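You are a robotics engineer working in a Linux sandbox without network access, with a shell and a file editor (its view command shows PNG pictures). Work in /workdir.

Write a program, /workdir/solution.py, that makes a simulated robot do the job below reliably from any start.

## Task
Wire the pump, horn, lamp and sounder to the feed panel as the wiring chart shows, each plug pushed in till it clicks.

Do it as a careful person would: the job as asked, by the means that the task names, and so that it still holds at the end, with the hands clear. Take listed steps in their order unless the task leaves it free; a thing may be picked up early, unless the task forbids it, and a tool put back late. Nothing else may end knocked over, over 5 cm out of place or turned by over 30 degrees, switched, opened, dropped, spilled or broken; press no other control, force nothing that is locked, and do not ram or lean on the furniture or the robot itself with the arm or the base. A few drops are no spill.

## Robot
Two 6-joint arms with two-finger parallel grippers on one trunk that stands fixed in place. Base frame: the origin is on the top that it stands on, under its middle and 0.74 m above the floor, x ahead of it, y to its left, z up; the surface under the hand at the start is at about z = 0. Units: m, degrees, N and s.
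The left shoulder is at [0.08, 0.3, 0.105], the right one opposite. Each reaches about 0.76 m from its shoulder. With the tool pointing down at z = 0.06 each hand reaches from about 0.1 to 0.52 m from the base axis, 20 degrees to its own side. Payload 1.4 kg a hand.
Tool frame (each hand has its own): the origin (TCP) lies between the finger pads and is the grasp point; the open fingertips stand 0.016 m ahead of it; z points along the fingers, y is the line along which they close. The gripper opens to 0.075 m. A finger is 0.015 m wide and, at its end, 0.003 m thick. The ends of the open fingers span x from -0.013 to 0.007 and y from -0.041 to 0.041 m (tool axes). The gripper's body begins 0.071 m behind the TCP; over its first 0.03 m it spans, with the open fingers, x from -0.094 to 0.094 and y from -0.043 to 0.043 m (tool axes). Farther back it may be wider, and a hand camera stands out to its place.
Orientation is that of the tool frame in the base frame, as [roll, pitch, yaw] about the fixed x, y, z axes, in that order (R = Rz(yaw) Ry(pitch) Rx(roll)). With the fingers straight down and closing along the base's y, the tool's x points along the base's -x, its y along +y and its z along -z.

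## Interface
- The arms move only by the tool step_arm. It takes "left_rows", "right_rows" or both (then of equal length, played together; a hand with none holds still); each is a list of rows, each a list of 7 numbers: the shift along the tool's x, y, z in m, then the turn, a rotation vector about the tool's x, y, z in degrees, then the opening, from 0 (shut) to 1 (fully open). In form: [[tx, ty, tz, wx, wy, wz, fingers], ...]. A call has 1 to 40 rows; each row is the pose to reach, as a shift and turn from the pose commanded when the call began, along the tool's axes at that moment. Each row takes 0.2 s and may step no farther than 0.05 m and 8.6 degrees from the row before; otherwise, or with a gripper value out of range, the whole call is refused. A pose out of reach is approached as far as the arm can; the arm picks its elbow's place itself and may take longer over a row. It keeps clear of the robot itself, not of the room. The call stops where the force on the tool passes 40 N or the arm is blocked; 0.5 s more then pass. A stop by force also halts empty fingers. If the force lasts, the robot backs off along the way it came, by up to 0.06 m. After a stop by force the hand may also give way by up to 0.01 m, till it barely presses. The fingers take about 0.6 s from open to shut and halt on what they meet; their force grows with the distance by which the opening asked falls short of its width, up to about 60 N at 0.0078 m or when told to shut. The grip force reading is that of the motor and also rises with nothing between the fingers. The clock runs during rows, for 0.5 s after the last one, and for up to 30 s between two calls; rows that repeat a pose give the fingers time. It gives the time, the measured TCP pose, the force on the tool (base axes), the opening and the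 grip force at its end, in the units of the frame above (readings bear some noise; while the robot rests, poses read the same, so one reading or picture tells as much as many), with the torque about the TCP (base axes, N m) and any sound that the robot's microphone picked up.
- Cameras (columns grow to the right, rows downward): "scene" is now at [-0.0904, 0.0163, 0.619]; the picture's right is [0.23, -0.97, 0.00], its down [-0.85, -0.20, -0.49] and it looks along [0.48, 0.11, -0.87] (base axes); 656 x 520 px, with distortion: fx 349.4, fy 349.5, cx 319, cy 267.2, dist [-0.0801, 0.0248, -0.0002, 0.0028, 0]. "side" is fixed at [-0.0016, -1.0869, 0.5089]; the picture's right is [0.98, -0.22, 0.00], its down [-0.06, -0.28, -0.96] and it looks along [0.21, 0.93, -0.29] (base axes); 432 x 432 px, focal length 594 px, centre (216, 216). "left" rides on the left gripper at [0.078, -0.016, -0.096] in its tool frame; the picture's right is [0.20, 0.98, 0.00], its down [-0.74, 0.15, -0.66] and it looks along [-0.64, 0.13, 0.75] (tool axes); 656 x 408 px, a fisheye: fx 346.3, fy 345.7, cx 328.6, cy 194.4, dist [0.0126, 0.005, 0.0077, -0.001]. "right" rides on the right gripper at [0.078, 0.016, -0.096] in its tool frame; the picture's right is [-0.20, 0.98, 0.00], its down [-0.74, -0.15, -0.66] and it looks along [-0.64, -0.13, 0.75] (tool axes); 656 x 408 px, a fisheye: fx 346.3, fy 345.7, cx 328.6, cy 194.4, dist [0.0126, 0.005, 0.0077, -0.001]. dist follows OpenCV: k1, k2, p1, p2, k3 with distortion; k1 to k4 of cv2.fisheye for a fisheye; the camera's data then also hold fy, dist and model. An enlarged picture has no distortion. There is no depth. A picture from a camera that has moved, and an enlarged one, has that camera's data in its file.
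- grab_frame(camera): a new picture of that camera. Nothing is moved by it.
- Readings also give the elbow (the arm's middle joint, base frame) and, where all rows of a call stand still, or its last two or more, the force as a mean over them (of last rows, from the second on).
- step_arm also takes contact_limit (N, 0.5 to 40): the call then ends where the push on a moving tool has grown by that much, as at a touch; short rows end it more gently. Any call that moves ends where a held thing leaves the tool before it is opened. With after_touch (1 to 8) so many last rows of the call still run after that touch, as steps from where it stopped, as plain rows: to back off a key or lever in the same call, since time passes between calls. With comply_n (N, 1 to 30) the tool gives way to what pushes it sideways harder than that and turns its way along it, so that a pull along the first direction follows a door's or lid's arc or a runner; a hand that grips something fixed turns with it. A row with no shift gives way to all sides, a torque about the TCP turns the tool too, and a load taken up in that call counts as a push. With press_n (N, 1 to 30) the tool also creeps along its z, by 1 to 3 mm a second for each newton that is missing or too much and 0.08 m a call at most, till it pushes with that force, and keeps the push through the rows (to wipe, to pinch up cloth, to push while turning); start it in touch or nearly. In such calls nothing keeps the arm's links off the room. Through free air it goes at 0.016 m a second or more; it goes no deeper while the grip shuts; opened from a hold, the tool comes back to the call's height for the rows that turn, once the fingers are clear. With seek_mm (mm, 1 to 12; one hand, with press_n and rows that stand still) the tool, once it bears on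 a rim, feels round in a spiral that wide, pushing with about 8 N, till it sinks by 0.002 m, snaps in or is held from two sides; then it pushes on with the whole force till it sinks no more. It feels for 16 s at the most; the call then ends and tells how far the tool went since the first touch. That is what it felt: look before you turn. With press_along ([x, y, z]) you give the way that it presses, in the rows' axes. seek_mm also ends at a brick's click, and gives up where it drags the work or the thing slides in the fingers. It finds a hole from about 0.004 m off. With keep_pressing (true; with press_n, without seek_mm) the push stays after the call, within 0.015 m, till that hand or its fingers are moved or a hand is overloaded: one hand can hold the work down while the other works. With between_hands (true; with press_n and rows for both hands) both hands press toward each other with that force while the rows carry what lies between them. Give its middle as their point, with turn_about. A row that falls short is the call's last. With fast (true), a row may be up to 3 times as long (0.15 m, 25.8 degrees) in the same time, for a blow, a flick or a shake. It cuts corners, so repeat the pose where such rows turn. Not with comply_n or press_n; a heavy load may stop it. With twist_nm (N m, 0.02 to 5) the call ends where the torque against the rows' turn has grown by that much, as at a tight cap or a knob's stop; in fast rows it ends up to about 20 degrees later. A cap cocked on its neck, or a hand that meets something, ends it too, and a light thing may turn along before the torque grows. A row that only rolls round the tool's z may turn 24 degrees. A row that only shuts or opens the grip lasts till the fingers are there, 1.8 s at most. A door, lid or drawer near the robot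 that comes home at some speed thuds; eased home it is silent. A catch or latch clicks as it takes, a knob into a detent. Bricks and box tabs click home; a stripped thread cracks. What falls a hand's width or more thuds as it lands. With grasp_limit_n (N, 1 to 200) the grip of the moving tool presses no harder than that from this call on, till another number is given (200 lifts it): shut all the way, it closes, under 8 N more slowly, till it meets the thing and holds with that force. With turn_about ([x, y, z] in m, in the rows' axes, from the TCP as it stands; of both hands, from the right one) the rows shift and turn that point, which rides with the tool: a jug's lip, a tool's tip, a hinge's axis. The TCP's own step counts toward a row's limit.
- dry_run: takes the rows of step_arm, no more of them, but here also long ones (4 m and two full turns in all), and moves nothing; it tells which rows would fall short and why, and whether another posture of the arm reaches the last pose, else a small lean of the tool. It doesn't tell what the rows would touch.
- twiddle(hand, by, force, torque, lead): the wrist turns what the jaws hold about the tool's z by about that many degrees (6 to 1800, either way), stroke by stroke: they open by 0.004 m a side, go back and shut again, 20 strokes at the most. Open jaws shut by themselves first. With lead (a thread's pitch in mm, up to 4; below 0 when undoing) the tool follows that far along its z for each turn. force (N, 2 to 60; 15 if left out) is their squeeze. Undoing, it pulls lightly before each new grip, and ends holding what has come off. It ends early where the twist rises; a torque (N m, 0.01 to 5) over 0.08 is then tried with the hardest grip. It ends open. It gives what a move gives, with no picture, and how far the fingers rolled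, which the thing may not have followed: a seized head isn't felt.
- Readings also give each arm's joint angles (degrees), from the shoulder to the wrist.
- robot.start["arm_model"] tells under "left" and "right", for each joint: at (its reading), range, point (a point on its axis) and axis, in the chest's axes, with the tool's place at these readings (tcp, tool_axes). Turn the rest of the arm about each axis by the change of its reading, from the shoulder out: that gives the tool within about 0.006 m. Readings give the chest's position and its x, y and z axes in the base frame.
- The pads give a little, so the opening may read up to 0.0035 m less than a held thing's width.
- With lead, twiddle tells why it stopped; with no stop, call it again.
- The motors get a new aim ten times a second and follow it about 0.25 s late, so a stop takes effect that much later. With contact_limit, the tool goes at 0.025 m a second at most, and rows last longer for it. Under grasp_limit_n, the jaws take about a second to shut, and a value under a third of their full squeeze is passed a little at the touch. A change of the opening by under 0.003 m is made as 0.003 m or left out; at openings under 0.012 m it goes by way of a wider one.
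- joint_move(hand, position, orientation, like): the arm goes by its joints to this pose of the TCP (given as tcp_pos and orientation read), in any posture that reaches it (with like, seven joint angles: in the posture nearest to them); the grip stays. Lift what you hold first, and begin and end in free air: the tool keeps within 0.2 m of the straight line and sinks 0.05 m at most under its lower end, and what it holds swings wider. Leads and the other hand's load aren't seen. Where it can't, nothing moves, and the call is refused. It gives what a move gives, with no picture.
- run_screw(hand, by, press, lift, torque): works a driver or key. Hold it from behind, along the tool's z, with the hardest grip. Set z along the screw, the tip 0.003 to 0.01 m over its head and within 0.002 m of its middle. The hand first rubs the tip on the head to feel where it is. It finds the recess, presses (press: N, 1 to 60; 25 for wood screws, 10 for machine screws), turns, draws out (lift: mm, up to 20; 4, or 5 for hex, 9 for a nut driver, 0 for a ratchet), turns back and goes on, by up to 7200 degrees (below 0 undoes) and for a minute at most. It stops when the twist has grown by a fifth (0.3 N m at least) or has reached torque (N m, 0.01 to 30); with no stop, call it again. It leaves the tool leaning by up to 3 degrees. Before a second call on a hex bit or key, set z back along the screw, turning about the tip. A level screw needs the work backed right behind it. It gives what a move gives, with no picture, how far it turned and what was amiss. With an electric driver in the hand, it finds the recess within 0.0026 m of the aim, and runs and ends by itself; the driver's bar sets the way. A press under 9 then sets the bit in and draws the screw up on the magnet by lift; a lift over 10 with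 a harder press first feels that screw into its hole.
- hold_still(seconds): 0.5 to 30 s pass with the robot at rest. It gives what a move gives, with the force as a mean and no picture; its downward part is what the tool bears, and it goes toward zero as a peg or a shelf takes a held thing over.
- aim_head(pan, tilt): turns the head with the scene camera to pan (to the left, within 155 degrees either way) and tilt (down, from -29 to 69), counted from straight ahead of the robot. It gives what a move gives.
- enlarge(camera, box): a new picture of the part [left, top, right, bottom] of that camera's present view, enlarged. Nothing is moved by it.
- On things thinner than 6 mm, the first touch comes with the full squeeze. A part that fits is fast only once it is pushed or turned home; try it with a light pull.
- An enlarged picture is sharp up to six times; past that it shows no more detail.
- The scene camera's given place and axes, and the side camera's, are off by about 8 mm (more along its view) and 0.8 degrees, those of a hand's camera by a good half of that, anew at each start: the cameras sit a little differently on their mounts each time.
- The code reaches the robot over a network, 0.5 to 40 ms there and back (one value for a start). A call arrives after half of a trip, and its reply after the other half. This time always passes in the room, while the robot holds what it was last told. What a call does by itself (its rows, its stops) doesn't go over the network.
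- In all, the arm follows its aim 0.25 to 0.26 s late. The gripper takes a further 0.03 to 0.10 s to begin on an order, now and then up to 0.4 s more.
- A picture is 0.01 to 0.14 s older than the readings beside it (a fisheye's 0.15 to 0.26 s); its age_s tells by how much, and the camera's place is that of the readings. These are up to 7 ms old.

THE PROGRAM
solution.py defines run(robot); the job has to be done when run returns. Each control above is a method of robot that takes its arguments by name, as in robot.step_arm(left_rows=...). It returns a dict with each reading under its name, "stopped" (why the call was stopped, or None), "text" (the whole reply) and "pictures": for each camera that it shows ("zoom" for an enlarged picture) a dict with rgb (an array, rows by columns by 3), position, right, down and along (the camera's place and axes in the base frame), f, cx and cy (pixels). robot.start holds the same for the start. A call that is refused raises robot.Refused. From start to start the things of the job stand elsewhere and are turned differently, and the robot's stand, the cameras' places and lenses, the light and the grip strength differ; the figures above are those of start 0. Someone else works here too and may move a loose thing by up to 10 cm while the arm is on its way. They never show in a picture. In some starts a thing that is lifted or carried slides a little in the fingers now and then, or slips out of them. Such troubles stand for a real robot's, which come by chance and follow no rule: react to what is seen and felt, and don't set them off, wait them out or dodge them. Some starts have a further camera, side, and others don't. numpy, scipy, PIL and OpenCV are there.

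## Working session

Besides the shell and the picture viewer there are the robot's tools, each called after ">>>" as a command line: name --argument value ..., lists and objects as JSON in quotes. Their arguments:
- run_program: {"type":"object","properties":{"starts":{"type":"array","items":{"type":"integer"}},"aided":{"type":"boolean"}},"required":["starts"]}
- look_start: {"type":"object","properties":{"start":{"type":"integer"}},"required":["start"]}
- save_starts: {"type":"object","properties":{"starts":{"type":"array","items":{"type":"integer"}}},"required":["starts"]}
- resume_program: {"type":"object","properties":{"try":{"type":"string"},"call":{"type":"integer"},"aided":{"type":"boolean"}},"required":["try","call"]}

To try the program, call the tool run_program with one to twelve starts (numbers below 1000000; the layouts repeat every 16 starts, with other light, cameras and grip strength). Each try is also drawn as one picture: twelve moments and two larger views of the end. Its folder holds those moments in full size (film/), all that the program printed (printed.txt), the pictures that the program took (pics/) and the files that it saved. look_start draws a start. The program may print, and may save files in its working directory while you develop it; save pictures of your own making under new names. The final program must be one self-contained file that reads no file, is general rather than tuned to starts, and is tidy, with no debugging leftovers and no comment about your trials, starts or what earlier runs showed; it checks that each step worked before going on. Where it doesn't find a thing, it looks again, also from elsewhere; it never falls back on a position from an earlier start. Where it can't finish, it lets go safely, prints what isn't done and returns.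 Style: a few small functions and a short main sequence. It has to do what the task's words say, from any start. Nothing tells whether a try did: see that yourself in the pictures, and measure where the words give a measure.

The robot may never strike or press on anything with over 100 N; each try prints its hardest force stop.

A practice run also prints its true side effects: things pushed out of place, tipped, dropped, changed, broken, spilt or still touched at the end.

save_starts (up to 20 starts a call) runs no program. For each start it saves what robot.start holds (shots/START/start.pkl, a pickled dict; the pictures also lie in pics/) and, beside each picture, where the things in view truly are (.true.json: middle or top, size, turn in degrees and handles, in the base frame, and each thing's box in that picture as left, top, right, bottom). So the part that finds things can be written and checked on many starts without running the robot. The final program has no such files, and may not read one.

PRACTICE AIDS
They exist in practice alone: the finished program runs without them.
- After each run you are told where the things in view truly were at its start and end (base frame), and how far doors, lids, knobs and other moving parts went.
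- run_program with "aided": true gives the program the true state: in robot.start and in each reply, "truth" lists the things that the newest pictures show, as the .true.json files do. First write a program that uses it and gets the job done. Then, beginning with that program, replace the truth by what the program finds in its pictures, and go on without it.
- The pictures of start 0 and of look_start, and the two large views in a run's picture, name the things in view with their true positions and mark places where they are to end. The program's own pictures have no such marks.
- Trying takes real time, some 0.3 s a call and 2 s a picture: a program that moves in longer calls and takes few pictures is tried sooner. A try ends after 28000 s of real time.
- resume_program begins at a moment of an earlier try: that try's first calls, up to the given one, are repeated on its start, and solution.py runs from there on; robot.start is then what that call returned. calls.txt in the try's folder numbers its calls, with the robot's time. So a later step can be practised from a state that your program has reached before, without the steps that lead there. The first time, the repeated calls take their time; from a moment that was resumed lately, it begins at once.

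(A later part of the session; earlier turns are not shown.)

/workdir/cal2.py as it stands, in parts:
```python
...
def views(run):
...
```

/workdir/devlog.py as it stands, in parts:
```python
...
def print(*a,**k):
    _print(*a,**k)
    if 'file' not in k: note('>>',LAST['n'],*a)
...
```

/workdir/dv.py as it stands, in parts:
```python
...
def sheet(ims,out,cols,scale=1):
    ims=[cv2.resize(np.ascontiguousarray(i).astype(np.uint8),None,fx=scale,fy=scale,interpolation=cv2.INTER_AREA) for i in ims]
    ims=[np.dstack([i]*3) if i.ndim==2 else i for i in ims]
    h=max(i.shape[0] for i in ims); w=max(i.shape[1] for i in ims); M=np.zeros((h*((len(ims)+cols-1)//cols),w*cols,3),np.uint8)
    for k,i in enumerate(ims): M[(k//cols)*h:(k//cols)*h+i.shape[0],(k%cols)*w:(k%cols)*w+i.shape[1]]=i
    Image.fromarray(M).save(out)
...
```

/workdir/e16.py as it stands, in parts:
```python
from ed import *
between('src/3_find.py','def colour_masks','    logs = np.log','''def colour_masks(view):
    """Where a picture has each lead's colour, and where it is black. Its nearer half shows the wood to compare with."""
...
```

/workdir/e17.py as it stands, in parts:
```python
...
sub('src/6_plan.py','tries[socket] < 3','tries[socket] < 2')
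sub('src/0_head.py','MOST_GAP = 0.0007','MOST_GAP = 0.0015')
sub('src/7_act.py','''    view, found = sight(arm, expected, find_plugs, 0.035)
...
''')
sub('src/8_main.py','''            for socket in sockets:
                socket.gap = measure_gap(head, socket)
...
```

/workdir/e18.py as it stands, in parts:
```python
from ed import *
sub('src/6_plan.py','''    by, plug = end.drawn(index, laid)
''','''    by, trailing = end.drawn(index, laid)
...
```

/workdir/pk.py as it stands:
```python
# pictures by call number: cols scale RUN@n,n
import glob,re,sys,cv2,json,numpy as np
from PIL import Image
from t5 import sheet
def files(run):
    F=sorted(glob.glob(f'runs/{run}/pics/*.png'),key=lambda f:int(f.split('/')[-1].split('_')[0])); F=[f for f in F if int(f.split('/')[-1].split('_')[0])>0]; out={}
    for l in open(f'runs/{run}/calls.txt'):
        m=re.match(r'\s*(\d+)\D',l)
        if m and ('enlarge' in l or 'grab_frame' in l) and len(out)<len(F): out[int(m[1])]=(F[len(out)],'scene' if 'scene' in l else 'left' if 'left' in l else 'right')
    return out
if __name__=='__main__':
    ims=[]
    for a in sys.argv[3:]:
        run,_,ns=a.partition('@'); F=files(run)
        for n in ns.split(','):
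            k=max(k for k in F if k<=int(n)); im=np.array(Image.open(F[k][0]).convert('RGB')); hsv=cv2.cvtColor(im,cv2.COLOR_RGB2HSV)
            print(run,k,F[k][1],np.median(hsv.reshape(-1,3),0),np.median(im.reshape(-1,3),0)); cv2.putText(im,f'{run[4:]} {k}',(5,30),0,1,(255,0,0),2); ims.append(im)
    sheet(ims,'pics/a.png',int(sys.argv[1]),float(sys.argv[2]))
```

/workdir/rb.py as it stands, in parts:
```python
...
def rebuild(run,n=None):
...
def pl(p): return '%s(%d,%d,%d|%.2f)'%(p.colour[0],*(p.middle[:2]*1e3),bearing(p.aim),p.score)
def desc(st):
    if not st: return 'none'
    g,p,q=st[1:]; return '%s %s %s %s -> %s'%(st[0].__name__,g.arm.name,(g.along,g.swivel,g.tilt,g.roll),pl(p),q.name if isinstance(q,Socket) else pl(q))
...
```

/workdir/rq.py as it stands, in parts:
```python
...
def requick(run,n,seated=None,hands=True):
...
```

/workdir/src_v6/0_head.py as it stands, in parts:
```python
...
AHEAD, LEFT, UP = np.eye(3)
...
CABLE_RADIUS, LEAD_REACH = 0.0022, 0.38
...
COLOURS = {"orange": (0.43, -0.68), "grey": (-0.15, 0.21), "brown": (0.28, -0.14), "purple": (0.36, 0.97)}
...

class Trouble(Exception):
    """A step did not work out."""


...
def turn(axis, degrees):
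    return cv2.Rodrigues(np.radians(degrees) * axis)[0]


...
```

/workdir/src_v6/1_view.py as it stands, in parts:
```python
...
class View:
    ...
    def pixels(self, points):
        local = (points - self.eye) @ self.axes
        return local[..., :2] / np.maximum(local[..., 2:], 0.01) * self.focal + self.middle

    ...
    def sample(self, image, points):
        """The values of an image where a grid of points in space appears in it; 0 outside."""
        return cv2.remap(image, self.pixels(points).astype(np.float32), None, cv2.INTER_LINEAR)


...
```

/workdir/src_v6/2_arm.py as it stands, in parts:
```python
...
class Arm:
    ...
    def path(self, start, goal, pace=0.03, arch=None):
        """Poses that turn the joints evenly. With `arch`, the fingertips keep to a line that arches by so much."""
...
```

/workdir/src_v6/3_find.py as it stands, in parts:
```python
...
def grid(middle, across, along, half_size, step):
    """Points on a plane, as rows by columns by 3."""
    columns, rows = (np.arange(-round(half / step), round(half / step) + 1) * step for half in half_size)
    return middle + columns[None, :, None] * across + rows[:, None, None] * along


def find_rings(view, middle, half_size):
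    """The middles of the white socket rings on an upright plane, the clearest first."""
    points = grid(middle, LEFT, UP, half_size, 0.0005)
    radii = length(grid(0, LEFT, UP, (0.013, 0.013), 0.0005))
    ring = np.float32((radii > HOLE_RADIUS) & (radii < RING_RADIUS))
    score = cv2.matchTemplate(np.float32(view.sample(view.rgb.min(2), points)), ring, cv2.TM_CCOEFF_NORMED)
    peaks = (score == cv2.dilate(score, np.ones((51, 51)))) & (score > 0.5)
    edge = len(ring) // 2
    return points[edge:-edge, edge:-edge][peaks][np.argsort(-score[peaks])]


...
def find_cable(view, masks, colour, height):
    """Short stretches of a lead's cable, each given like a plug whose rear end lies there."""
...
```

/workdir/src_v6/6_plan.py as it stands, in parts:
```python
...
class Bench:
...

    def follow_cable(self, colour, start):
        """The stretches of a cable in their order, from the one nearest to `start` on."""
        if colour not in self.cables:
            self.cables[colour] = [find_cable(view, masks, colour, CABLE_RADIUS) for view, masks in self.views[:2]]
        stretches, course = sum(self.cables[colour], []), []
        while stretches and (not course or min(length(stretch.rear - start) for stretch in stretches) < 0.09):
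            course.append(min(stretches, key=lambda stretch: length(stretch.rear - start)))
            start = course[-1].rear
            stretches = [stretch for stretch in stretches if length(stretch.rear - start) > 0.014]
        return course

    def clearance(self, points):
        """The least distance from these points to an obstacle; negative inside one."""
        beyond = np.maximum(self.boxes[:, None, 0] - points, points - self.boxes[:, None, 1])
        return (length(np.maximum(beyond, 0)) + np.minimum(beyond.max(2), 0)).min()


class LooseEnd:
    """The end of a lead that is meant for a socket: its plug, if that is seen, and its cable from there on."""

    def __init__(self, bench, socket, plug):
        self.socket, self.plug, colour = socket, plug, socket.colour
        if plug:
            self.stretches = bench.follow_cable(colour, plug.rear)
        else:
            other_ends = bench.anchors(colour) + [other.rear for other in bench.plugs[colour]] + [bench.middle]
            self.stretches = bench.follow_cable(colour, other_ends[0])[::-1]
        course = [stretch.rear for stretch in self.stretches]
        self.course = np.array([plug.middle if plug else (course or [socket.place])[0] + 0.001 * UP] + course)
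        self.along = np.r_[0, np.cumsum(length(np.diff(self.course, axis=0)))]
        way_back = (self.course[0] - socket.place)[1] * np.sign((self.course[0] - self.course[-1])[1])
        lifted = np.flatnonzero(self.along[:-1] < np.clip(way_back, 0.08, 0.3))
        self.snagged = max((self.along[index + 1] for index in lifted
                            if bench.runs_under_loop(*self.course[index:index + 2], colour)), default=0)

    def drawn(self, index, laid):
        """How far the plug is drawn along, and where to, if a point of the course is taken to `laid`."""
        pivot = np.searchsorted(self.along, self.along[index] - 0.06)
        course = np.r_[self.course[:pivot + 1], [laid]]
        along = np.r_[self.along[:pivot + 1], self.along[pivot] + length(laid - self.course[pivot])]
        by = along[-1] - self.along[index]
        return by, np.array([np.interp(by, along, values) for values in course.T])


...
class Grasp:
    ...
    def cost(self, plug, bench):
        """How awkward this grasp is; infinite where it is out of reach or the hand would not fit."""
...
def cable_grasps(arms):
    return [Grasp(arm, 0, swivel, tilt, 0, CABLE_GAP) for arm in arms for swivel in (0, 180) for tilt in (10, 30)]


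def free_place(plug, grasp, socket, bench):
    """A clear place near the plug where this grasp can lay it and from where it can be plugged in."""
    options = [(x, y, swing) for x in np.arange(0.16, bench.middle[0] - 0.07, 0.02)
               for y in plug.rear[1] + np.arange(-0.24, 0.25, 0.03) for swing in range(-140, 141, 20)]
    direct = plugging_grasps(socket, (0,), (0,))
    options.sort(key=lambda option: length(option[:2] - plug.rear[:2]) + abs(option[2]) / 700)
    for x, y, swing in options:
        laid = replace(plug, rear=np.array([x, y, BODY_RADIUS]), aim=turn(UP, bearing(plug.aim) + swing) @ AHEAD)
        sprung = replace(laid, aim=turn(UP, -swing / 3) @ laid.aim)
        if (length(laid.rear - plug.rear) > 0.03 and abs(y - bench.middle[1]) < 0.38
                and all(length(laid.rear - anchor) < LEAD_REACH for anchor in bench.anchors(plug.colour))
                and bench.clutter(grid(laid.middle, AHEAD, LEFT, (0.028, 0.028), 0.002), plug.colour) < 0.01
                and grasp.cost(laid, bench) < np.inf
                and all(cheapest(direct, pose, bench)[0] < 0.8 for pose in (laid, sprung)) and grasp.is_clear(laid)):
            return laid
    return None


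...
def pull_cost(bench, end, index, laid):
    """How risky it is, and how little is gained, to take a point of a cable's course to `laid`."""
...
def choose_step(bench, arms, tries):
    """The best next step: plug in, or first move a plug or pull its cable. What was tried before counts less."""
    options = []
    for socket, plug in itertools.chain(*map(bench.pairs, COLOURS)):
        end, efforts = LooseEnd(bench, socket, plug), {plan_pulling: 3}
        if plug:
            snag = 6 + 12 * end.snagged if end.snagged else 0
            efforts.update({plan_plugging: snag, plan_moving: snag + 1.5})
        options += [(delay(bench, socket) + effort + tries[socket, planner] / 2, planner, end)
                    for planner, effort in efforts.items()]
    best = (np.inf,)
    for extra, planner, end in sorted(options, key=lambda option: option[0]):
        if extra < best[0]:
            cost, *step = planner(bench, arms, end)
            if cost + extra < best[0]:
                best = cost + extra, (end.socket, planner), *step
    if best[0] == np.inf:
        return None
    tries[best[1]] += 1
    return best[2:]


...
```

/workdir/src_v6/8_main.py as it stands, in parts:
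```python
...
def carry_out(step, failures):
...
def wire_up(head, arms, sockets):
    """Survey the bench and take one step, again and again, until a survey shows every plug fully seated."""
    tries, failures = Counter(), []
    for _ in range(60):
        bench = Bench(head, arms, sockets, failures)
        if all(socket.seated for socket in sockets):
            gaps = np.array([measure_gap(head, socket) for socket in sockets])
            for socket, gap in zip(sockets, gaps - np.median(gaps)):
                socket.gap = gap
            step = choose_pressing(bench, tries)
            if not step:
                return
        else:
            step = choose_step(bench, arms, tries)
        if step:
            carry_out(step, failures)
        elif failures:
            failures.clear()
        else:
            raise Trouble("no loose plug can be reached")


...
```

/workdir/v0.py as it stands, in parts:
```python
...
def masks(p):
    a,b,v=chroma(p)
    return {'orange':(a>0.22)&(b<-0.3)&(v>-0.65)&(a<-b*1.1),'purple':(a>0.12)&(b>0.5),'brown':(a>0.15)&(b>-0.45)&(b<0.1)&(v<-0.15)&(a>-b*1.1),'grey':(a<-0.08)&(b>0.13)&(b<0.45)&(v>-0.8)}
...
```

```bash
cd /workdir && cat > t32.py <<'EOF'
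from rq import *
run,n=sys.argv[1],int(sys.argv[2])
b,arms,k=requick(run,n)
print('middle',b.middle,[(s.colour,s.place.round(3)) for s in b.sockets if not s.seated])
for s,p in itertools.chain(*map(b.pairs,COLOURS)):
    e=LooseEnd(b,s,p); print(s.name,p and pl(p),'snag',e.snagged)
    for i,st in enumerate(e.stretches,1):
        gc=[g.cost(st,b)+1-st.score for g in cable_grasps(arms)]
        pc=[(pull_cost(b,e,i,st.rear+r*turn(UP,h)@AHEAD),r,h) for r,h in itertools.product((0.08,0.14,0.2),range(0,360,30))]
        print(i,'%.3f'%e.along[i],st.rear.round(3),'%.1f'%min(gc),[('%.1f'%c,r,h) for c,r,h in sorted(pc)[:5] if c<np.inf])
EOF
python3 t32.py 030_start104 569; python3 rq.py 030_start105
```

```text
middle [0.3211 0.0127 0.035 ] [('grey', array([ 0.321, -0.179,  0.035]))]
the device of row 2 g(113,-349,-90|1.00) snag 0
1 0.018 [ 0.105 -0.335  0.002] inf [('1.7', 0.08, 60), ('15.7', 0.2, 60), ('15.9', 0.14, 60)]
2 0.034 [ 0.088 -0.332  0.002] inf [('2.2', 0.08, 60), ('15.7', 0.2, 60), ('16.6', 0.14, 60)]
3 0.050 [ 0.072 -0.329  0.002] inf []
4 0.066 [ 0.057 -0.327  0.002] inf []
5 0.093 [ 0.037 -0.344  0.002] inf []
6 0.111 [ 0.038 -0.362  0.002] inf []
7 0.127 [ 0.04  -0.378  0.002] inf []
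030_start105 55 2 -------- ['o(230,106,90|1.00)', 'o(245,-388,-90|1.00)', 'g(175,151,82|0.99)', 'g(135,-340,-90|0.76)', 'b(356,264,82|0.90)', 'b(343,-232,-90|0.84)', 'p(268,208,90|0.91)', 'p(300,-283,-82|0.88)'] plug_in left (0.0055, -10, 35, -8) b(356,264,82|0.90) -> the device of row 3 1s
030_start105 117 2 -----b-- ['o(230,106,90|1.00)', 'o(245,-387,-90|1.00)', 'g(175,151,82|0.98)', 'g(135,-340,-90|0.76)', 'b(323,-112,-67|0.98)', 'p(268,208,90|0.91)', 'p(300,-283,-82|0.88)'] plug_in right (0.0055, 10, 35, 0) p(300,-283,-82|0.88) -> the device of row 4 1s
030_start105 172 2 -----b-p ['o(230,106,90|1.00)', 'o(245,-388,-90|1.00)', 'g(175,151,82|0.99)', 'g(135,-341,-90|0.79)', 'b(320,-115,-59|0.93)', 'p(255,46,82|0.56)'] plug_in right (0.0055, 0, 35, 0) o(230,106,90|1.00) -> the device of row 1 1s
030_start105 229 2 -o---b-p ['o(232,-271,-82|0.82)', 'g(175,151,82|0.99)', 'g(135,-340,-90|0.72)', 'b(301,-120,-67|0.95)', 'p(255,50,82|0.86)'] plug_in left (0.0055, 0, 35, 0) b(301,-120,-67|0.95) -> feed 3 1s
030_start105 287 6 -o--bb-p ['o(232,-268,-82|1.00)', 'g(175,151,82|0.95)', 'g(135,-340,-90|0.72)', 'p(253,56,82|0.43)'] plug_in left (0.0055, 0, 35, 0) o(232,-268,-82|1.00) -> feed 1 2s
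030_start105 371 2 -o--bb-- ['o(225,-260,-82|0.94)', 'g(170,151,82|0.98)', 'g(133,-340,-90|0.67)', 'p(383,-286,7|0.84)', 'p(262,54,75|0.71)'] plug_in right (0.0055, 20, 35, -8) p(383,-286,7|0.84) -> the device of row 4 1s
030_start105 436 2 -o--bb-p ['o(227,-260,-82|1.00)', 'g(170,151,82|1.00)', 'g(133,-341,-90|0.71)', 'p(258,38,82|0.65)'] move_plug right (0.018, 0, 10, 0) o(227,-260,-82|1.00) -> o(301,-230,-82|1.00) 2s
030_start105 505 6 -og-bb-p ['o(227,-260,-82|1.00)', 'g(116,-375,-97|1.00)', 'p(258,38,82|0.65)'] move_plug right (0.018, 0, 10, 0) o(227,-260,-82|1.00) -> o(301,-230,-82|1.00) 1s
030_start105 567 6 -og-bb-p ['o(298,-241,-67|1.00)', 'g(117,-374,-97|1.00)', 'p(263,42,90|0.70)'] plug_in right (0.0055, 10, 35, 0) o(298,-241,-67|1.00) -> feed 1 1s
030_start105 643 6 oog-bb-p ['g(118,-355,-97|1.00)', 'p(274,61,67|0.92)'] pull_cable left (0, 180, 30, 0) p(225,-72,108|0.99) -> p(155,-193,108|0.99) 1s
030_start105 703 6 oog-bb-p ['g(115,-365,-90|1.00)', 'p(198,-52,67|0.59)'] plug_in right (0.0055, 0, 35, 0) p(198,-52,67|0.59) -> feed 4 1s
030_start105 732 6 oog-bb-p ['g(114,-366,-90|1.00)', 'p(199,-52,67|0.58)'] plug_in right (0.0055, 0, 35, 0) p(199,-52,67|0.58) -> feed 4 1s
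030_start105 797 6 oog-bb-p ['g(101,-389,-97|0.84)', 'p(245,-126,22|0.81)'] plug_in right (0.0055, 0, 35, 0) p(245,-126,22|0.81) -> feed 4 1s
030_start105 868 6 oog-bbpp ['g(101,-387,-97|0.84)'] none 1s
030_start105 886 6 oog-bbpp ['g(101,-387,-97|0.84)'] none 1s
030_start105 932 6 oog-bbpp ['g(101,-387,-97|0.81)'] none 1s
030_start105 950 6 oog-bbpp ['g(101,-388,-97|0.79)'] pull_cable left (0, 180, 30, 0) g(181,-156,78|0.99) -> g(181,43,78|0.99) 1s
```

```bash
cd /workdir && cat > t33.py <<'EOF'
from rq import *
ims=[]
for a in sys.argv[1:]:
    run,_,n=a.partition('@')
    b,arms,k=requick(run,int(n)) if not os.path.exists(f'runs/{run}/log.pkl') else (*rebuild(run,int(n))[:2],n)
    for v,m in b.views[:2]:
        im=v.rgb.copy()
        for col,c in zip(COLOURS,((255,128,0),(255,0,0),(0,255,0),(0,0,255))):
            for s in find_cable(v,m,col,CABLE_RADIUS):
                cv2.circle(im,tuple(v.pixels(s.rear).astype(int)),4,c,-1 if b.clearance(np.linspace(s.rear,v.eye,80))>0 else 1)
        for s,p in itertools.chain(*map(b.pairs,COLOURS)):
            e=LooseEnd(b,s,p); cv2.polylines(im,[v.pixels(e.course).astype(np.int32)],False,(0,255,255),1)
        ims.append(im)
sheet(ims,'pics/a.png',2,1.1)
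EOF
sed -i '1a import os' t33.py; python3 t33.py 030_start104@569 030_start105@868
```

```text
(no output)
```

View /workdir/pics/a.png

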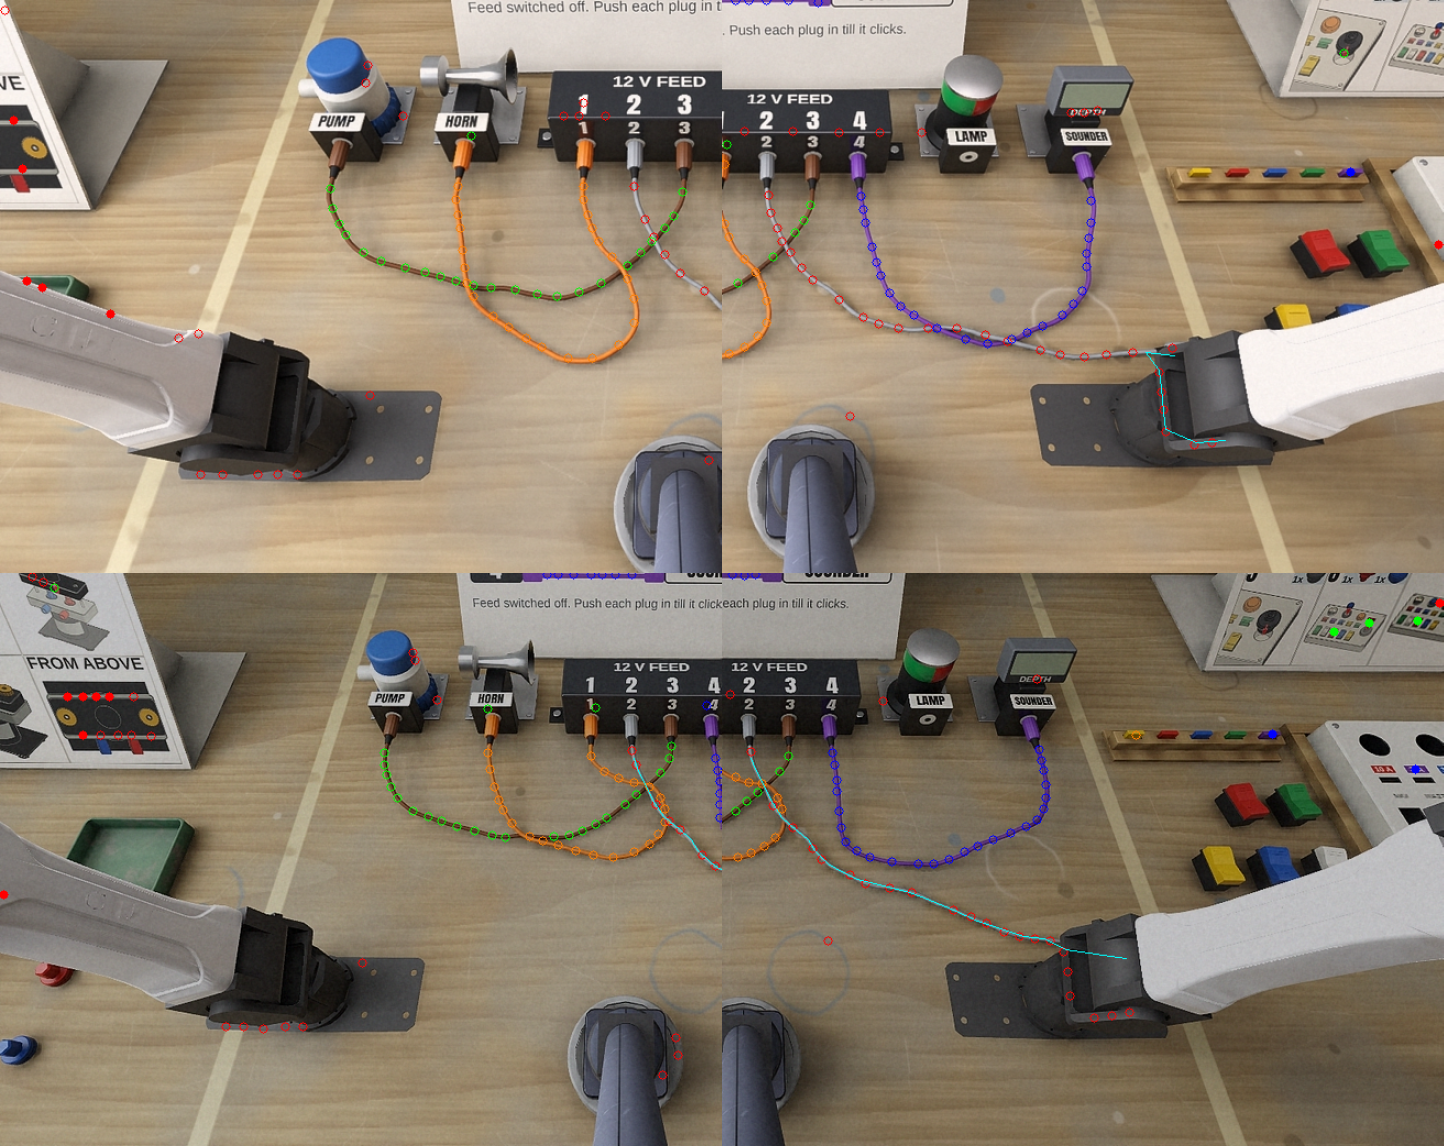

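```bash
cd /workdir && cat > t34.py <<'EOF'
from rq import *
for a in sys.argv[1:]:
    run,_,n=a.partition('@')
    b,arms,k=requick(run,int(n))
    for i in range(5):
        b.cables={}
        E=[LooseEnd(b,s,p) for s,p in itertools.chain(*map(b.pairs,COLOURS))]
        print(a,[(e.socket.colour,len(e.stretches),e.course[-1].round(2)) for e in E],desc(choose_step(b,arms,Counter())),flush=True)
EOF
python3 t34.py 030_start105@868 030_start105@950 030_start104@569; python3 t32.py 030_start105 950; sed -n '880,890p;925,935p' runs/030_start105/calls.txt
```

```text
030_start105@868 [('grey', 6, array([ 0.05, -0.37,  0.  ]))] none
030_start105@868 [('grey', 5, array([ 0.05, -0.38,  0.  ]))] none
030_start105@868 [('grey', 7, array([ 0.05, -0.38,  0.  ]))] none
030_start105@868 [('grey', 19, array([ 0.35, -0.02,  0.  ]))] pull_cable left (0, 180, 30, 0) g(181,-154,78|0.99) -> g(181,45,78|0.99)
030_start105@868 [('grey', 6, array([ 0.05, -0.37,  0.  ]))] none
030_start105@950 [('grey', 20, array([ 0.35, -0.02,  0.  ]))] pull_cable right (0, 0, 10, 0) g(195,-118,66|1.00) -> g(195,81,66|1.00)
030_start105@950 [('grey', 7, array([ 0.05, -0.37,  0.  ]))] none
030_start105@950 [('grey', 19, array([ 0.35, -0.02,  0.  ]))] pull_cable right (0, 0, 10, 0) g(192,-123,66|1.00) -> g(192,76,66|1.00)
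030_start105@950 [('grey', 7, array([ 0.05, -0.38,  0.  ]))] none
030_start105@950 [('grey', 7, array([ 0.05, -0.37,  0.  ]))] none
030_start104@569 [('grey', 28, array([0.28, 0.04, 0.  ]))] none
030_start104@569 [('grey', 19, array([0.28, 0.04, 0.  ]))] pull_cable left (0, 180, 30, 0) g(148,-72,78|0.97) -> g(217,-32,78|0.97)
030_start104@569 [('grey', 7, array([ 0.04, -0.37,  0.  ]))] none
030_start104@569 [('grey', 26, array([0.38, 0.11, 0.  ]))] pull_cable left (0, 180, 30, 0) g(148,-72,78|0.97) -> g(217,-32,78|0.97)
030_start104@569 [('grey', 30, array([0.38, 0.12, 0.  ]))] none
middle [ 0.3827 -0.0396  0.035 ] [('grey', array([ 0.381, -0.231,  0.035]))]
the device of row 2 g(101,-388,-97|0.79) snag 0
1 0.048 [ 0.133 -0.353  0.002] inf [('0.8', 0.08, 0), ('1.0', 0.08, 30), ('1.4', 0.2, 90), ('1.7', 0.08, 60), ('2.8', 0.14, 90)]
2 0.077 [ 0.112 -0.333  0.002] inf [('1.5', 0.14, 60), ('1.9', 0.08, 60), ('2.0', 0.08, 30), ('15.8', 0.2, 60), ('15.9', 0.14, 0)]
3 0.097 [ 0.093 -0.329  0.002] inf [('1.5', 0.2, 60), ('2.0', 0.14, 60), ('2.1', 0.08, 60), ('16.3', 0.2, 30), ('16.7', 0.14, 30)]
4 0.119 [ 0.071 -0.323  0.002] inf [('2.5', 0.2, 60), ('2.8', 0.14, 30), ('2.9', 0.14, 60), ('16.9', 0.2, 30)]
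5 0.144 [ 0.047 -0.327  0.002] inf [('3.4', 0.2, 60)]
6 0.163 [ 0.049 -0.346  0.002] inf [('4.3', 0.2, 60)]
7 0.195 [ 0.051 -0.378  0.002] inf []
880 1526.5 s enlarge
881 1535.2 s step_arm
882 1537.5 s step_arm
883 1537.5 s enlarge
884 1543.4 s step_arm
885 1549.7 s step_arm
886 1555.3 s enlarge
887 1555.4 s enlarge
888 1564.8 s step_arm
889 1570.6 s step_arm
890 1570.6 s enlarge
925 1659.8 s step_arm
926 1660.7 s step_arm
927 1661.6 s step_arm
928 1664.2 s step_arm
929 1664.2 s dry_run
930 1669.9 s step_arm
931 1676.3 s step_arm
932 1676.3 s enlarge
933 1676.4 s enlarge
934 1685.7 s step_arm
935 1691.5 s step_arm
```

```bash
cd /workdir && cat runs/030_start107/printed.txt; ls runs/030_start107; grep -v -E "step_arm$|enlarge$|dry_run$" runs/030_start107/calls.txt | head; python3 rq.py 030_start107
```

```text
Starting afresh: a pose is out of the right arm's reach.
Starting afresh: a pose is out of the right arm's reach.
Starting afresh: the purple lead is not where it was seen.
Starting afresh: the right arm fell short of its aim.
All plugs are seated.
calls.txt
film
film.png
pics
printed.txt
solution.py
11 30.6 s aim_head
12 30.6 s grab_frame
030_start107 55 2 -------- ['o(403,-255,-82|1.00)', 'o(372,236,90|0.99)', 'g(238,-274,-75|1.00)', 'g(209,213,90|0.98)', 'b(363,-263,-82|0.98)', 'b(339,228,90|0.98)', 'p(173,-351,-82|0.92)', 'p(258,129,82|0.92)'] plug_in left (0.0055, -20, 35, 0) o(372,236,90|0.99) -> the device of row 1 1s
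030_start107 113 2 -o------ ['o(398,-233,-67|0.99)', 'g(238,-274,-75|1.00)', 'g(209,213,90|0.98)', 'b(339,228,90|0.98)', 'b(363,-263,-82|0.94)', 'p(174,-352,-82|0.93)', 'p(258,129,82|0.92)'] move_plug left (0.011, 0, 10, 0) b(339,228,90|0.98) -> b(349,254,50|0.98) 1s
030_start107 169 2 -o---b-- ['o(379,-179,-52|0.97)', 'g(238,-274,-75|1.00)', 'g(209,213,90|0.98)', 'b(324,-121,-75|0.57)', 'p(261,130,82|0.94)', 'p(173,-351,-82|0.91)'] plug_in right (0.0055, 0, 35, 0) o(379,-179,-52|0.97) -> feed 1 1s
030_start107 226 2 oo---b-- ['g(238,-274,-75|0.99)', 'g(209,213,90|0.98)', 'b(320,-125,-82|0.97)', 'p(254,131,59|0.92)', 'p(172,-347,-90|0.91)'] move_plug right (0.011, 0, 10, 0) p(172,-347,-90|0.91) -> p(199,-407,-90|0.91) 1s
030_start107 282 2 oo-g-b-- ['g(203,143,97|0.97)', 'b(320,-125,-82|0.96)', 'p(173,-348,-90|0.94)', 'p(255,133,67|0.87)'] move_plug right (0.011, 0, 10, 0) p(173,-348,-90|0.94) -> p(199,-408,-90|0.94) 1s
030_start107 300 2 oo-g-b-- ['g(205,142,97|0.96)', 'b(320,-125,-82|0.97)', 'p(172,-348,-90|0.91)', 'p(255,130,59|0.87)'] move_plug right (0.011, 0, 10, 0) p(172,-348,-90|0.91) -> p(199,-408,-90|0.91) 1s
030_start107 320 2 oo-g-b-- ['g(205,143,97|0.95)', 'b(320,-125,-82|0.96)', 'p(174,-348,-90|0.96)', 'p(255,133,67|0.89)'] move_plug right (0.011, 0, 10, 0) p(174,-348,-90|0.96) -> p(199,-408,-90|0.96) 1s
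030_start107 353 2 oo-g-b-- ['g(203,143,97|0.96)', 'b(320,-125,-82|0.96)', 'p(174,-348,-90|0.96)', 'p(255,133,67|0.87)'] move_plug right (0.011, 0, 10, 0) p(174,-348,-90|0.96) -> p(199,-408,-90|0.96) 1s
030_start107 408 2 oo-g-b-- ['g(205,143,97|0.97)', 'b(320,-125,-82|0.98)', 'p(225,91,82|0.91)', 'p(208,-402,-90|0.91)'] plug_in right (0.0055, 0, 35, 0) p(208,-402,-90|0.91) -> the device of row 4 1s
030_start107 464 2 oo-g-b-p ['g(202,139,90|0.97)', 'b(320,-125,-82|0.96)', 'p(214,30,97|0.90)'] plug_in left (0.0055, 0, 35, 0) b(320,-125,-82|0.96) -> feed 3 1s
030_start107 523 2 oo-gbb-p ['g(202,140,90|1.00)', 'p(210,31,90|0.88)'] plug_in right (0.0055, 0, 35, 0) g(202,140,90|1.00) -> feed 2 1s
030_start107 581 2 ooggbb-p ['p(211,31,90|0.90)'] pull_cable left (0, 180, 30, 0) p(229,-110,102|1.00) -> p(159,-231,102|1.00) 0s
030_start107 614 2 ooggbb-p ['p(314,-83,22|0.96)'] plug_in right (0.0055, 0, 35, 0) p(314,-83,22|0.96) -> feed 4 0s
```

View /workdir/runs/030_start107/film.png

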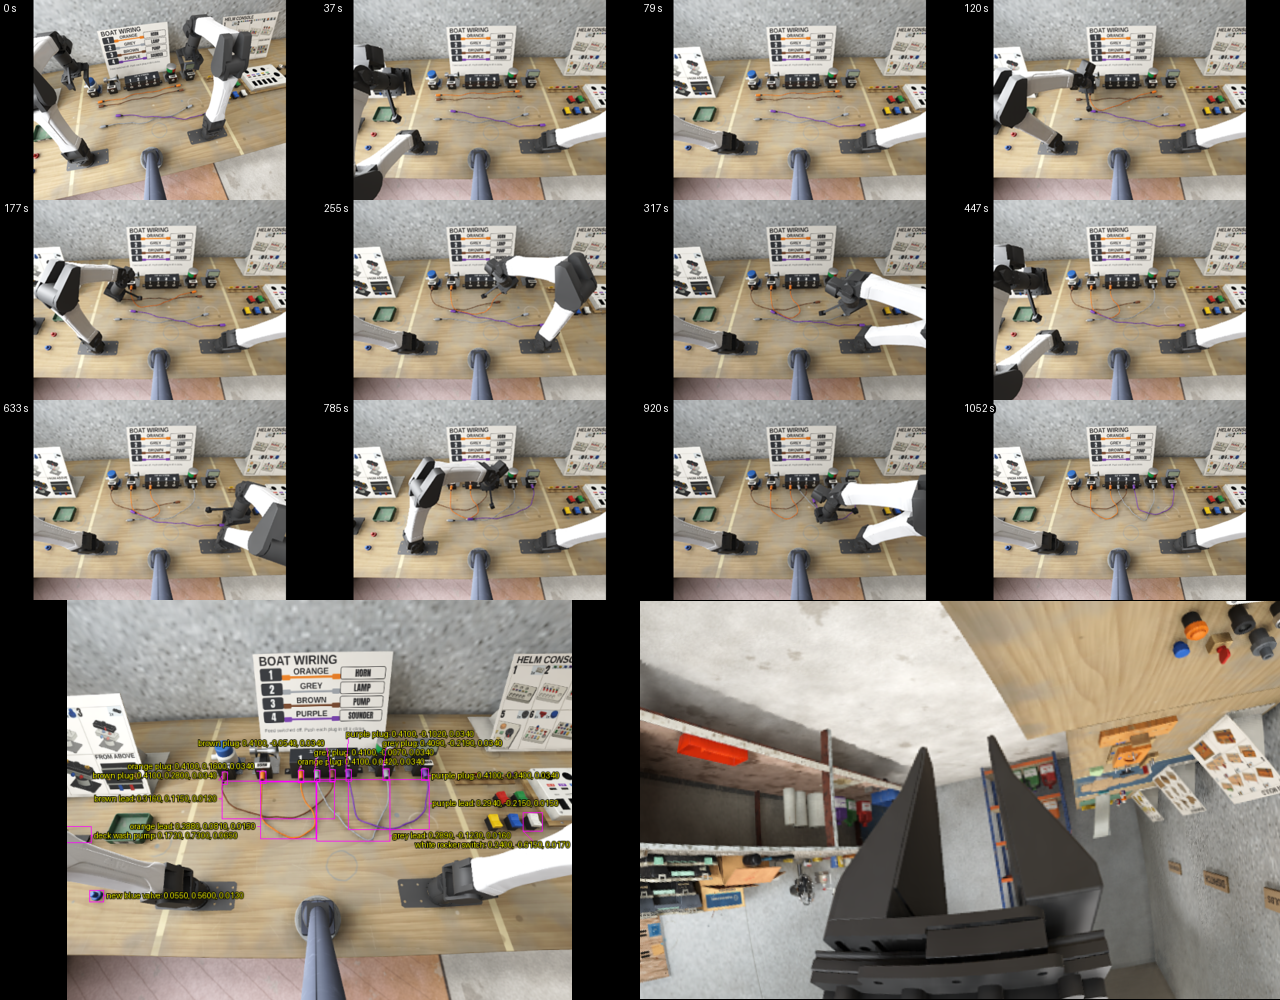

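```bash
cd /workdir && python3 - <<'EOF'
L=[l.split() for l in open('runs/030_start107/calls.txt') if l[0].isdigit()]
t=[float(l[1]) for l in L]
out=''
for i in range(1,len(L)):
    k={'step_arm':'s','enlarge':'E','dry_run':'d'}.get(L[i][3],'?')
    if int(L[i][0])%20==0: out+='\n%s: '%L[i][0]
    out+=(k if k!='s' else '%.1f'%(t[i]-t[i-1]))+' '
print(out)
EOF
head -5 runs/030_start107/calls.txt
```

```text
4.1 E 3.0 6.3 1.4 4.1 E 2.7 6.3 ? ? E E E E 6.1 d 4.5 
20: E 4.4 6.3 6.4 d 3.9 E 3.7 6.4 d d d d d d d d d d d 
40: d d d d d d d d d d d d d d d E E d 6.1 d 
60: 6.3 E d 1.7 E 1.4 0.9 0.9 E 1.2 0.9 0.9 1.0 0.9 0.9 1.0 E 1.2 1.8 d 
80: d 6.8 E d d 3.0 E E d 1.9 0.9 1.0 E 1.1 0.9 E 1.1 0.9 1.0 0.9 
100: 0.9 1.3 1.1 1.1 1.2 1.1 2.1 1.4 0.7 2.3 d 3.1 6.3 E E d 6.2 d 6.8 E 
120: d 1.8 E 1.4 0.9 E 1.2 1.0 0.9 1.0 0.9 E 1.2 1.8 d d 8.6 0.7 E d 
140: d 3.0 E E d 2.1 0.9 1.0 E 1.1 0.9 E 1.1 0.9 1.0 0.9 0.9 1.2 1.1 1.1 
160: 1.2 1.1 2.1 1.4 0.7 2.4 d 2.7 6.4 E E d 6.3 d 5.8 E d 1.6 E 1.4 
180: E 1.2 1.0 0.9 0.9 1.0 0.9 0.9 E 1.2 1.7 d d 4.3 E d d 3.2 E E 
200: d 2.2 0.9 0.9 E 1.1 0.9 E 1.2 0.9 0.9 1.0 0.9 1.1 1.2 1.1 1.1 1.2 1.1 2.2 
220: 0.9 0.7 2.4 d 4.9 6.4 E E d 6.3 d 6.8 E d 1.5 E 1.5 0.9 1.0 E 
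240: 1.3 0.9 0.9 1.0 0.9 0.9 E 1.2 1.8 d d 8.4 E d d 2.7 E E d 2.0 
260: 0.9 0.9 E 1.1 0.9 E 1.1 1.0 0.9 0.9 1.0 1.1 1.1 1.2 1.1 2.1 1.0 0.7 2.3 d 
280: 2.9 6.3 E E d d d d 6.3 d 5.7 E d d d 0.8 1.1 d 5.9 6.3 
300: E E d d d d d d 6.4 d 5.9 E d d d 0.7 1.1 d 5.9 6.4 
320: E E 9.6 5.8 E 8.6 2.6 E 5.8 6.4 6.1 5.8 E 8.6 2.4 E 5.8 6.4 d d 
340: d d d d 6.3 d 6.0 E 1.2 1.2 d 5.9 6.3 E E 9.7 5.7 E 8.7 2.5 
360: E 5.8 6.4 6.3 5.7 E 8.6 2.5 E 5.8 6.3 d d d d d d d 6.1 d 
380: 4.6 E d 1.5 E 1.4 E 1.2 0.9 1.0 0.9 0.9 1.0 E 1.2 1.7 d 3.0 1.1 0.9 
400: 1.0 0.9 0.9 0.8 2.5 d 4.4 6.3 E E d 6.1 d 5.7 E d 1.6 E 1.4 0.9 
420: 0.9 E 1.2 0.9 0.9 1.0 0.9 E 1.2 1.8 d d 8.5 1.4 E d d 2.9 E E 
440: d 2.1 1.0 0.9 E 1.1 0.9 E 1.1 0.9 1.0 0.9 0.9 1.2 1.1 1.1 1.2 2.1 0.9 0.8 
460: 2.3 d 2.8 6.3 E E d 6.3 d 4.5 E d 1.6 E 1.5 0.9 0.9 E 1.3 0.9 
480: 0.9 0.9 1.0 0.9 0.9 E 1.2 1.7 d d 7.1 E d d 3.1 E E d 1.9 0.9 
500: 1.0 E 1.1 0.9 E 1.1 0.9 1.0 0.9 0.9 1.2 1.2 1.1 1.2 1.1 1.1 2.2 1.8 0.7 2.3 
520: d 5.2 6.3 E E d d 6.3 d 5.2 E d 1.5 E 1.4 E 1.2 0.9 1.0 0.9 
540: 0.9 1.0 0.9 E 1.2 1.8 d d 6.2 E d d 3.3 E E d 2.1 0.9 1.0 E 
560: 1.1 0.9 E 1.1 1.0 0.9 0.9 1.0 1.1 1.1 1.2 1.1 1.1 1.2 2.1 0.9 0.8 2.3 d 4.6 
580: 6.3 E E d d 6.4 d 4.4 E d 1.7 E d 1.3 E d 1.1 0.9 1.0 0.9 
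600: 0.9 1.0 0.9 1.1 d 4.7 1.7 d 4.2 1.0 2.7 d 4.2 6.3 E E d 6.4 d 3.5 
620: E d 1.9 E 1.4 E 1.2 0.9 0.9 1.0 0.9 0.9 1.0 E 1.2 1.7 d d 3.7 E 
640: d d 3.5 E E d 2.2 0.9 0.9 E 1.0 1.0 E 1.1 0.9 1.0 0.9 0.9 1.2 1.1 
660: 1.1 1.2 1.1 2.1 1.0 0.7 2.3 d 3.7 6.3 E E E E E E E E E E 
680: d 6.3 d 4.4 E d 2.0 E 1.5 0.9 0.9 E 1.3 0.9 1.0 0.9 0.9 0.9 E 1.3 
700: 1.1 1.1 1.2 1.1 1.1 2.2 0.7 0.7 2.4 d 4.1 6.4 E E E E E E E E 
720: E E 
1 1.4 s step_arm
2 5.5 s step_arm
3 5.5 s enlarge
4 8.5 s step_arm
5 14.8 s step_arm
```

```bash
cd /workdir && python3 pk.py 4 0.6 030_start107@581,582,588,591,594,614,615,670; ls runs/030_start107/film
```

```text
030_start107 581 right [ 18.  66. 209.] [209. 185. 153.]
030_start107 582 right [ 18.  75. 172.] [172. 150. 116.]
030_start107 588 right [ 18.  61. 184.] [184. 166. 139.]
030_start107 591 right [ 17.  58. 173.] [172. 155. 132.]
030_start107 594 right [ 17.  60. 156.] [155. 142. 120.]
030_start107 614 right [ 18.  65. 209.] [209. 186. 153.]
030_start107 615 right [ 18.  75. 172.] [172. 150. 116.]
030_start107 670 right [ 18.  65. 209.] [209. 186. 153.]
00_0s.png
01_37s.png
02_79s.png
03_120s.png
04_177s.png
05_255s.png
06_317s.png
07_447s.png
08_633s.png
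09_785s.png
10_920s.png
11_1052s.png
```

View /workdir/pics/a.png

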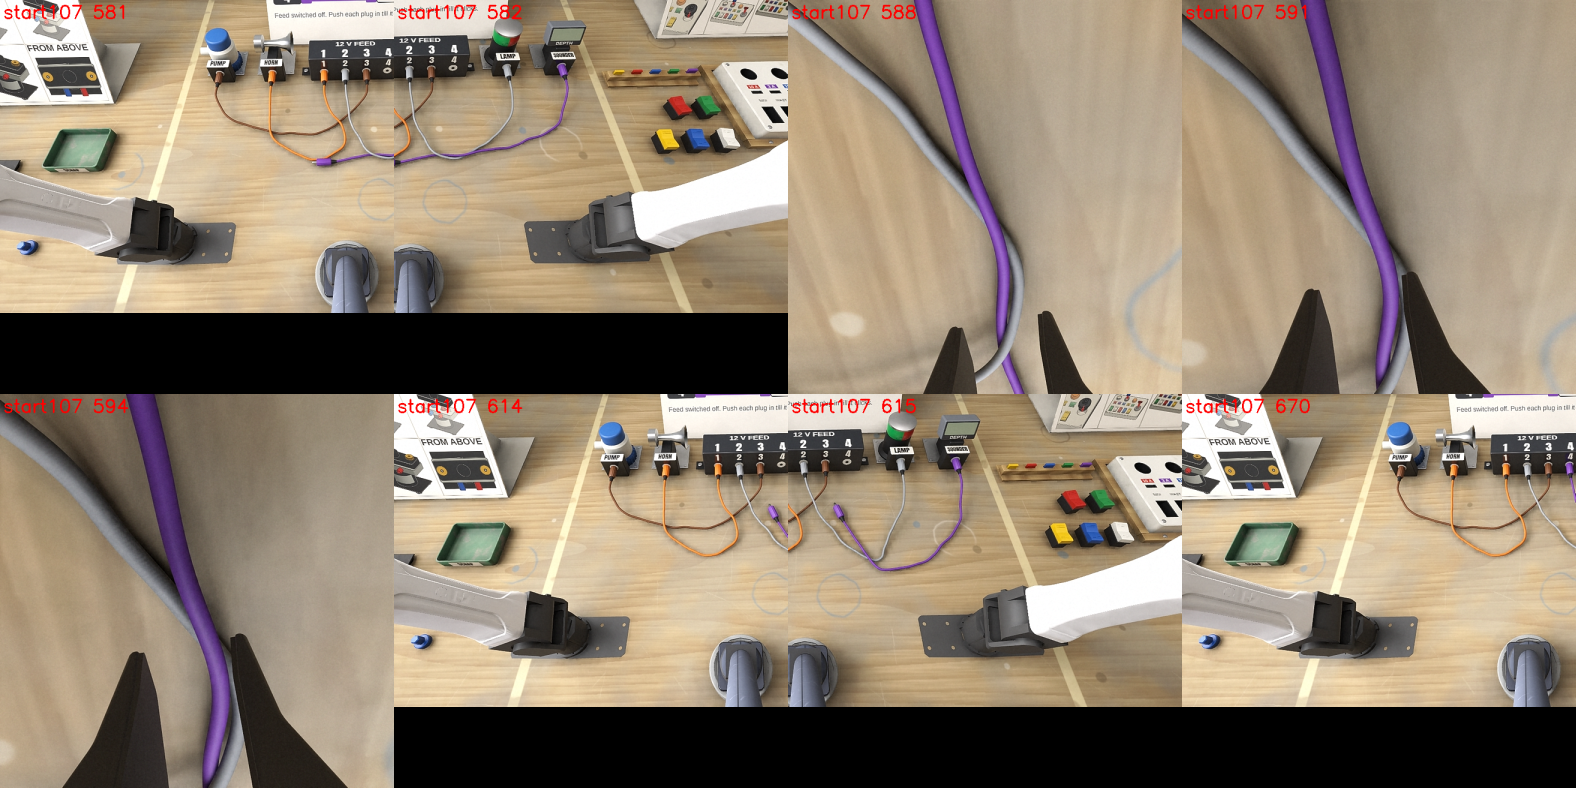

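```bash
cd /workdir && nproc && cat > /tmp/e.py <<'EOF'
def sub(f,a,b):
    s=open(f).read(); assert s.count(a)==1,(f,a,s.count(a)); open(f,'w').write(s.replace(a,b))
sub('src/6_plan.py','''    def follow_cable(self, colour, start):
        """The stretches of a cable in their order, from the one nearest to `start` on."""
        if colour not in self.cables:
            self.cables[colour] = [find_cable(view, masks, colour, CABLE_RADIUS) for view, masks in self.views[:2]]
        stretches, course = sum(self.cables[colour], []), []
''','''    def cable(self, colour):
        """The stretches of a cable that lie on the bench. Bright edges of black parts look like grey ones."""
        if colour not in self.cables:
            self.cables[colour] = [
                stretch for view, masks in self.views[:2] for stretch in find_cable(view, masks, colour, CABLE_RADIUS)
                if view.sample(masks["black"] * (1 - masks[colour]), around(stretch.rear, 0.012)).mean() < 0.25]
        return self.cables[colour]

    def follow_cable(self, colour, start):
        """The stretches of a cable in their order, from the one nearest to `start` on."""
        stretches, course = self.cable(colour), []
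''')
sub('src/3_find.py','''def find_rings(view''','''def around(middle, half_size):
    """Points on a level square."""
    return grid(middle, AHEAD, LEFT, (half_size, half_size), 0.002)


def find_rings(view''')
sub('src/6_plan.py','''grid(laid.middle, AHEAD, LEFT, (0.028, 0.028), 0.002)''','''around(laid.middle, 0.028)''')
sub('src/6_plan.py','''            efforts.update({plan_plugging: snag, plan_moving: snag + 1.5})
''','''            efforts.update({plan_plugging: snag, plan_moving: snag + 1.5})
            options.append((LAST_RESORT, plan_pulling, LooseEnd(bench, socket, None)))
''')
sub('src/6_plan.py','''    """The end of a lead that is meant for a socket: its plug, if that is seen, and its cable from there on."""
''','''    """The end of a lead that is meant for a socket: its plug and its cable from there on.

    Without a plug, the cable is followed from the lead's other end as far as it can be seen.
    """
''')
sub('src/0_head.py','''

class Trouble(Exception):''','''
# Steps are chosen by their cost; no ordinary step costs this much.
LAST_RESORT = 100


class Trouble(Exception):''')
sub('src/8_main.py','''    tries, failures = Counter(), []
''','''    tries, failures, idle = Counter(), [], 0
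''')
sub('src/8_main.py','''        if step:
            carry_out(step, failures)
        elif failures:
            failures.clear()
        else:
            raise Trouble("no loose plug can be reached")
''','''        idle = 0 if step else idle + 1
        if step:
            carry_out(step, failures)
        elif idle < 4:
            failures.clear()
        else:
            raise Trouble("no loose plug can be reached")
''')
EOF
python3 /tmp/e.py && ./mk.sh && python3 t34.py 030_start105@868 030_start105@950 030_start104@569
cat > t35.py <<'EOF'
from rq import *
import os
ims=[]
for a in sys.argv[1:]:
    run,_,n=a.partition('@')
    b,arms,k=requick(run,int(n)) if not os.path.exists(f'runs/{run}/log.pkl') else (*rebuild(run,int(n))[:2],n)
    for v,m in b.views[:2]:
        im=v.rgb.copy()
        for col,c in zip(COLOURS,((0,255,255),(255,0,0),(0,255,0),(0,0,255))):
            for s in find_cable(v,m,col,CABLE_RADIUS):
                keep=v.sample(m["black"]*(1-m[col]),around(s.rear,0.012)).mean()<0.25
                cv2.circle(im,tuple(v.pixels(s.rear).astype(int)),4,c,1 if keep else -1)
        ims.append(im)
sheet(ims,'pics/a.png',4,0.75)
EOF
python3 t35.py 030_start104@569 030_start105@868 030_start106@60 030_start110@60 030_start111@60 030_start100@300
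```

```text
2
030_start105@868 [('grey', 18, array([ 0.35, -0.02,  0.  ]))] pull_cable right (0, 0, 10, 0) g(188,-131,72|0.94) -> g(188,68,72|0.94)
030_start105@868 [('grey', 17, array([ 0.35, -0.02,  0.  ]))] pull_cable left (0, 180, 30, 0) g(204,-103,59|0.99) -> g(204,96,59|0.99)
030_start105@868 [('grey', 17, array([ 0.35, -0.02,  0.  ]))] pull_cable right (0, 0, 10, 0) g(184,-138,78|0.99) -> g(184,61,78|0.99)
030_start105@868 [('grey', 18, array([ 0.35, -0.02,  0.  ]))] pull_cable left (0, 180, 30, 0) g(181,-154,78|0.99) -> g(181,45,78|0.99)
030_start105@868 [('grey', 18, array([ 0.35, -0.02,  0.  ]))] pull_cable right (0, 0, 10, 0) g(192,-123,66|1.00) -> g(192,76,66|1.00)
030_start105@950 [('grey', 20, array([ 0.35, -0.02,  0.  ]))] pull_cable right (0, 0, 10, 0) g(195,-118,66|1.00) -> g(195,81,66|1.00)
030_start105@950 [('grey', 19, array([ 0.35, -0.02,  0.  ]))] pull_cable right (0, 0, 10, 0) g(188,-129,72|0.98) -> g(188,70,72|0.98)
030_start105@950 [('grey', 18, array([ 0.35, -0.02,  0.  ]))] pull_cable right (0, 0, 10, 0) g(192,-123,66|1.00) -> g(192,76,66|1.00)
030_start105@950 [('grey', 18, array([ 0.35, -0.02,  0.  ]))] pull_cable right (0, 0, 10, 0) g(182,-142,84|1.00) -> g(182,57,84|1.00)
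030_start105@950 [('grey', 19, array([ 0.35, -0.02,  0.  ]))] pull_cable right (0, 0, 10, 0) g(182,-138,84|0.97) -> g(182,61,84|0.97)
030_start104@569 [('grey', 21, array([0.28, 0.04, 0.  ]))] pull_cable right (0, 0, 30, 0) g(157,-50,66|0.93) -> g(227,-10,66|0.93)
030_start104@569 [('grey', 18, array([0.28, 0.04, 0.  ]))] pull_cable left (0, 180, 30, 0) g(148,-72,78|0.97) -> g(217,-32,78|0.97)
030_start104@569 [('grey', 19, array([0.28, 0.04, 0.  ]))] pull_cable left (0, 180, 30, 0) g(150,-66,78|0.91) -> g(219,-26,78|0.91)
030_start104@569 [('grey', 21, array([0.29, 0.04, 0.  ]))] pull_cable left (0, 180, 30, 0) g(148,-72,78|0.97) -> g(217,-32,78|0.97)
030_start104@569 [('grey', 19, array([0.3 , 0.04, 0.  ]))] pull_cable left (0, 180, 30, 0) g(148,-72,78|0.97) -> g(217,-32,78|0.97)
```

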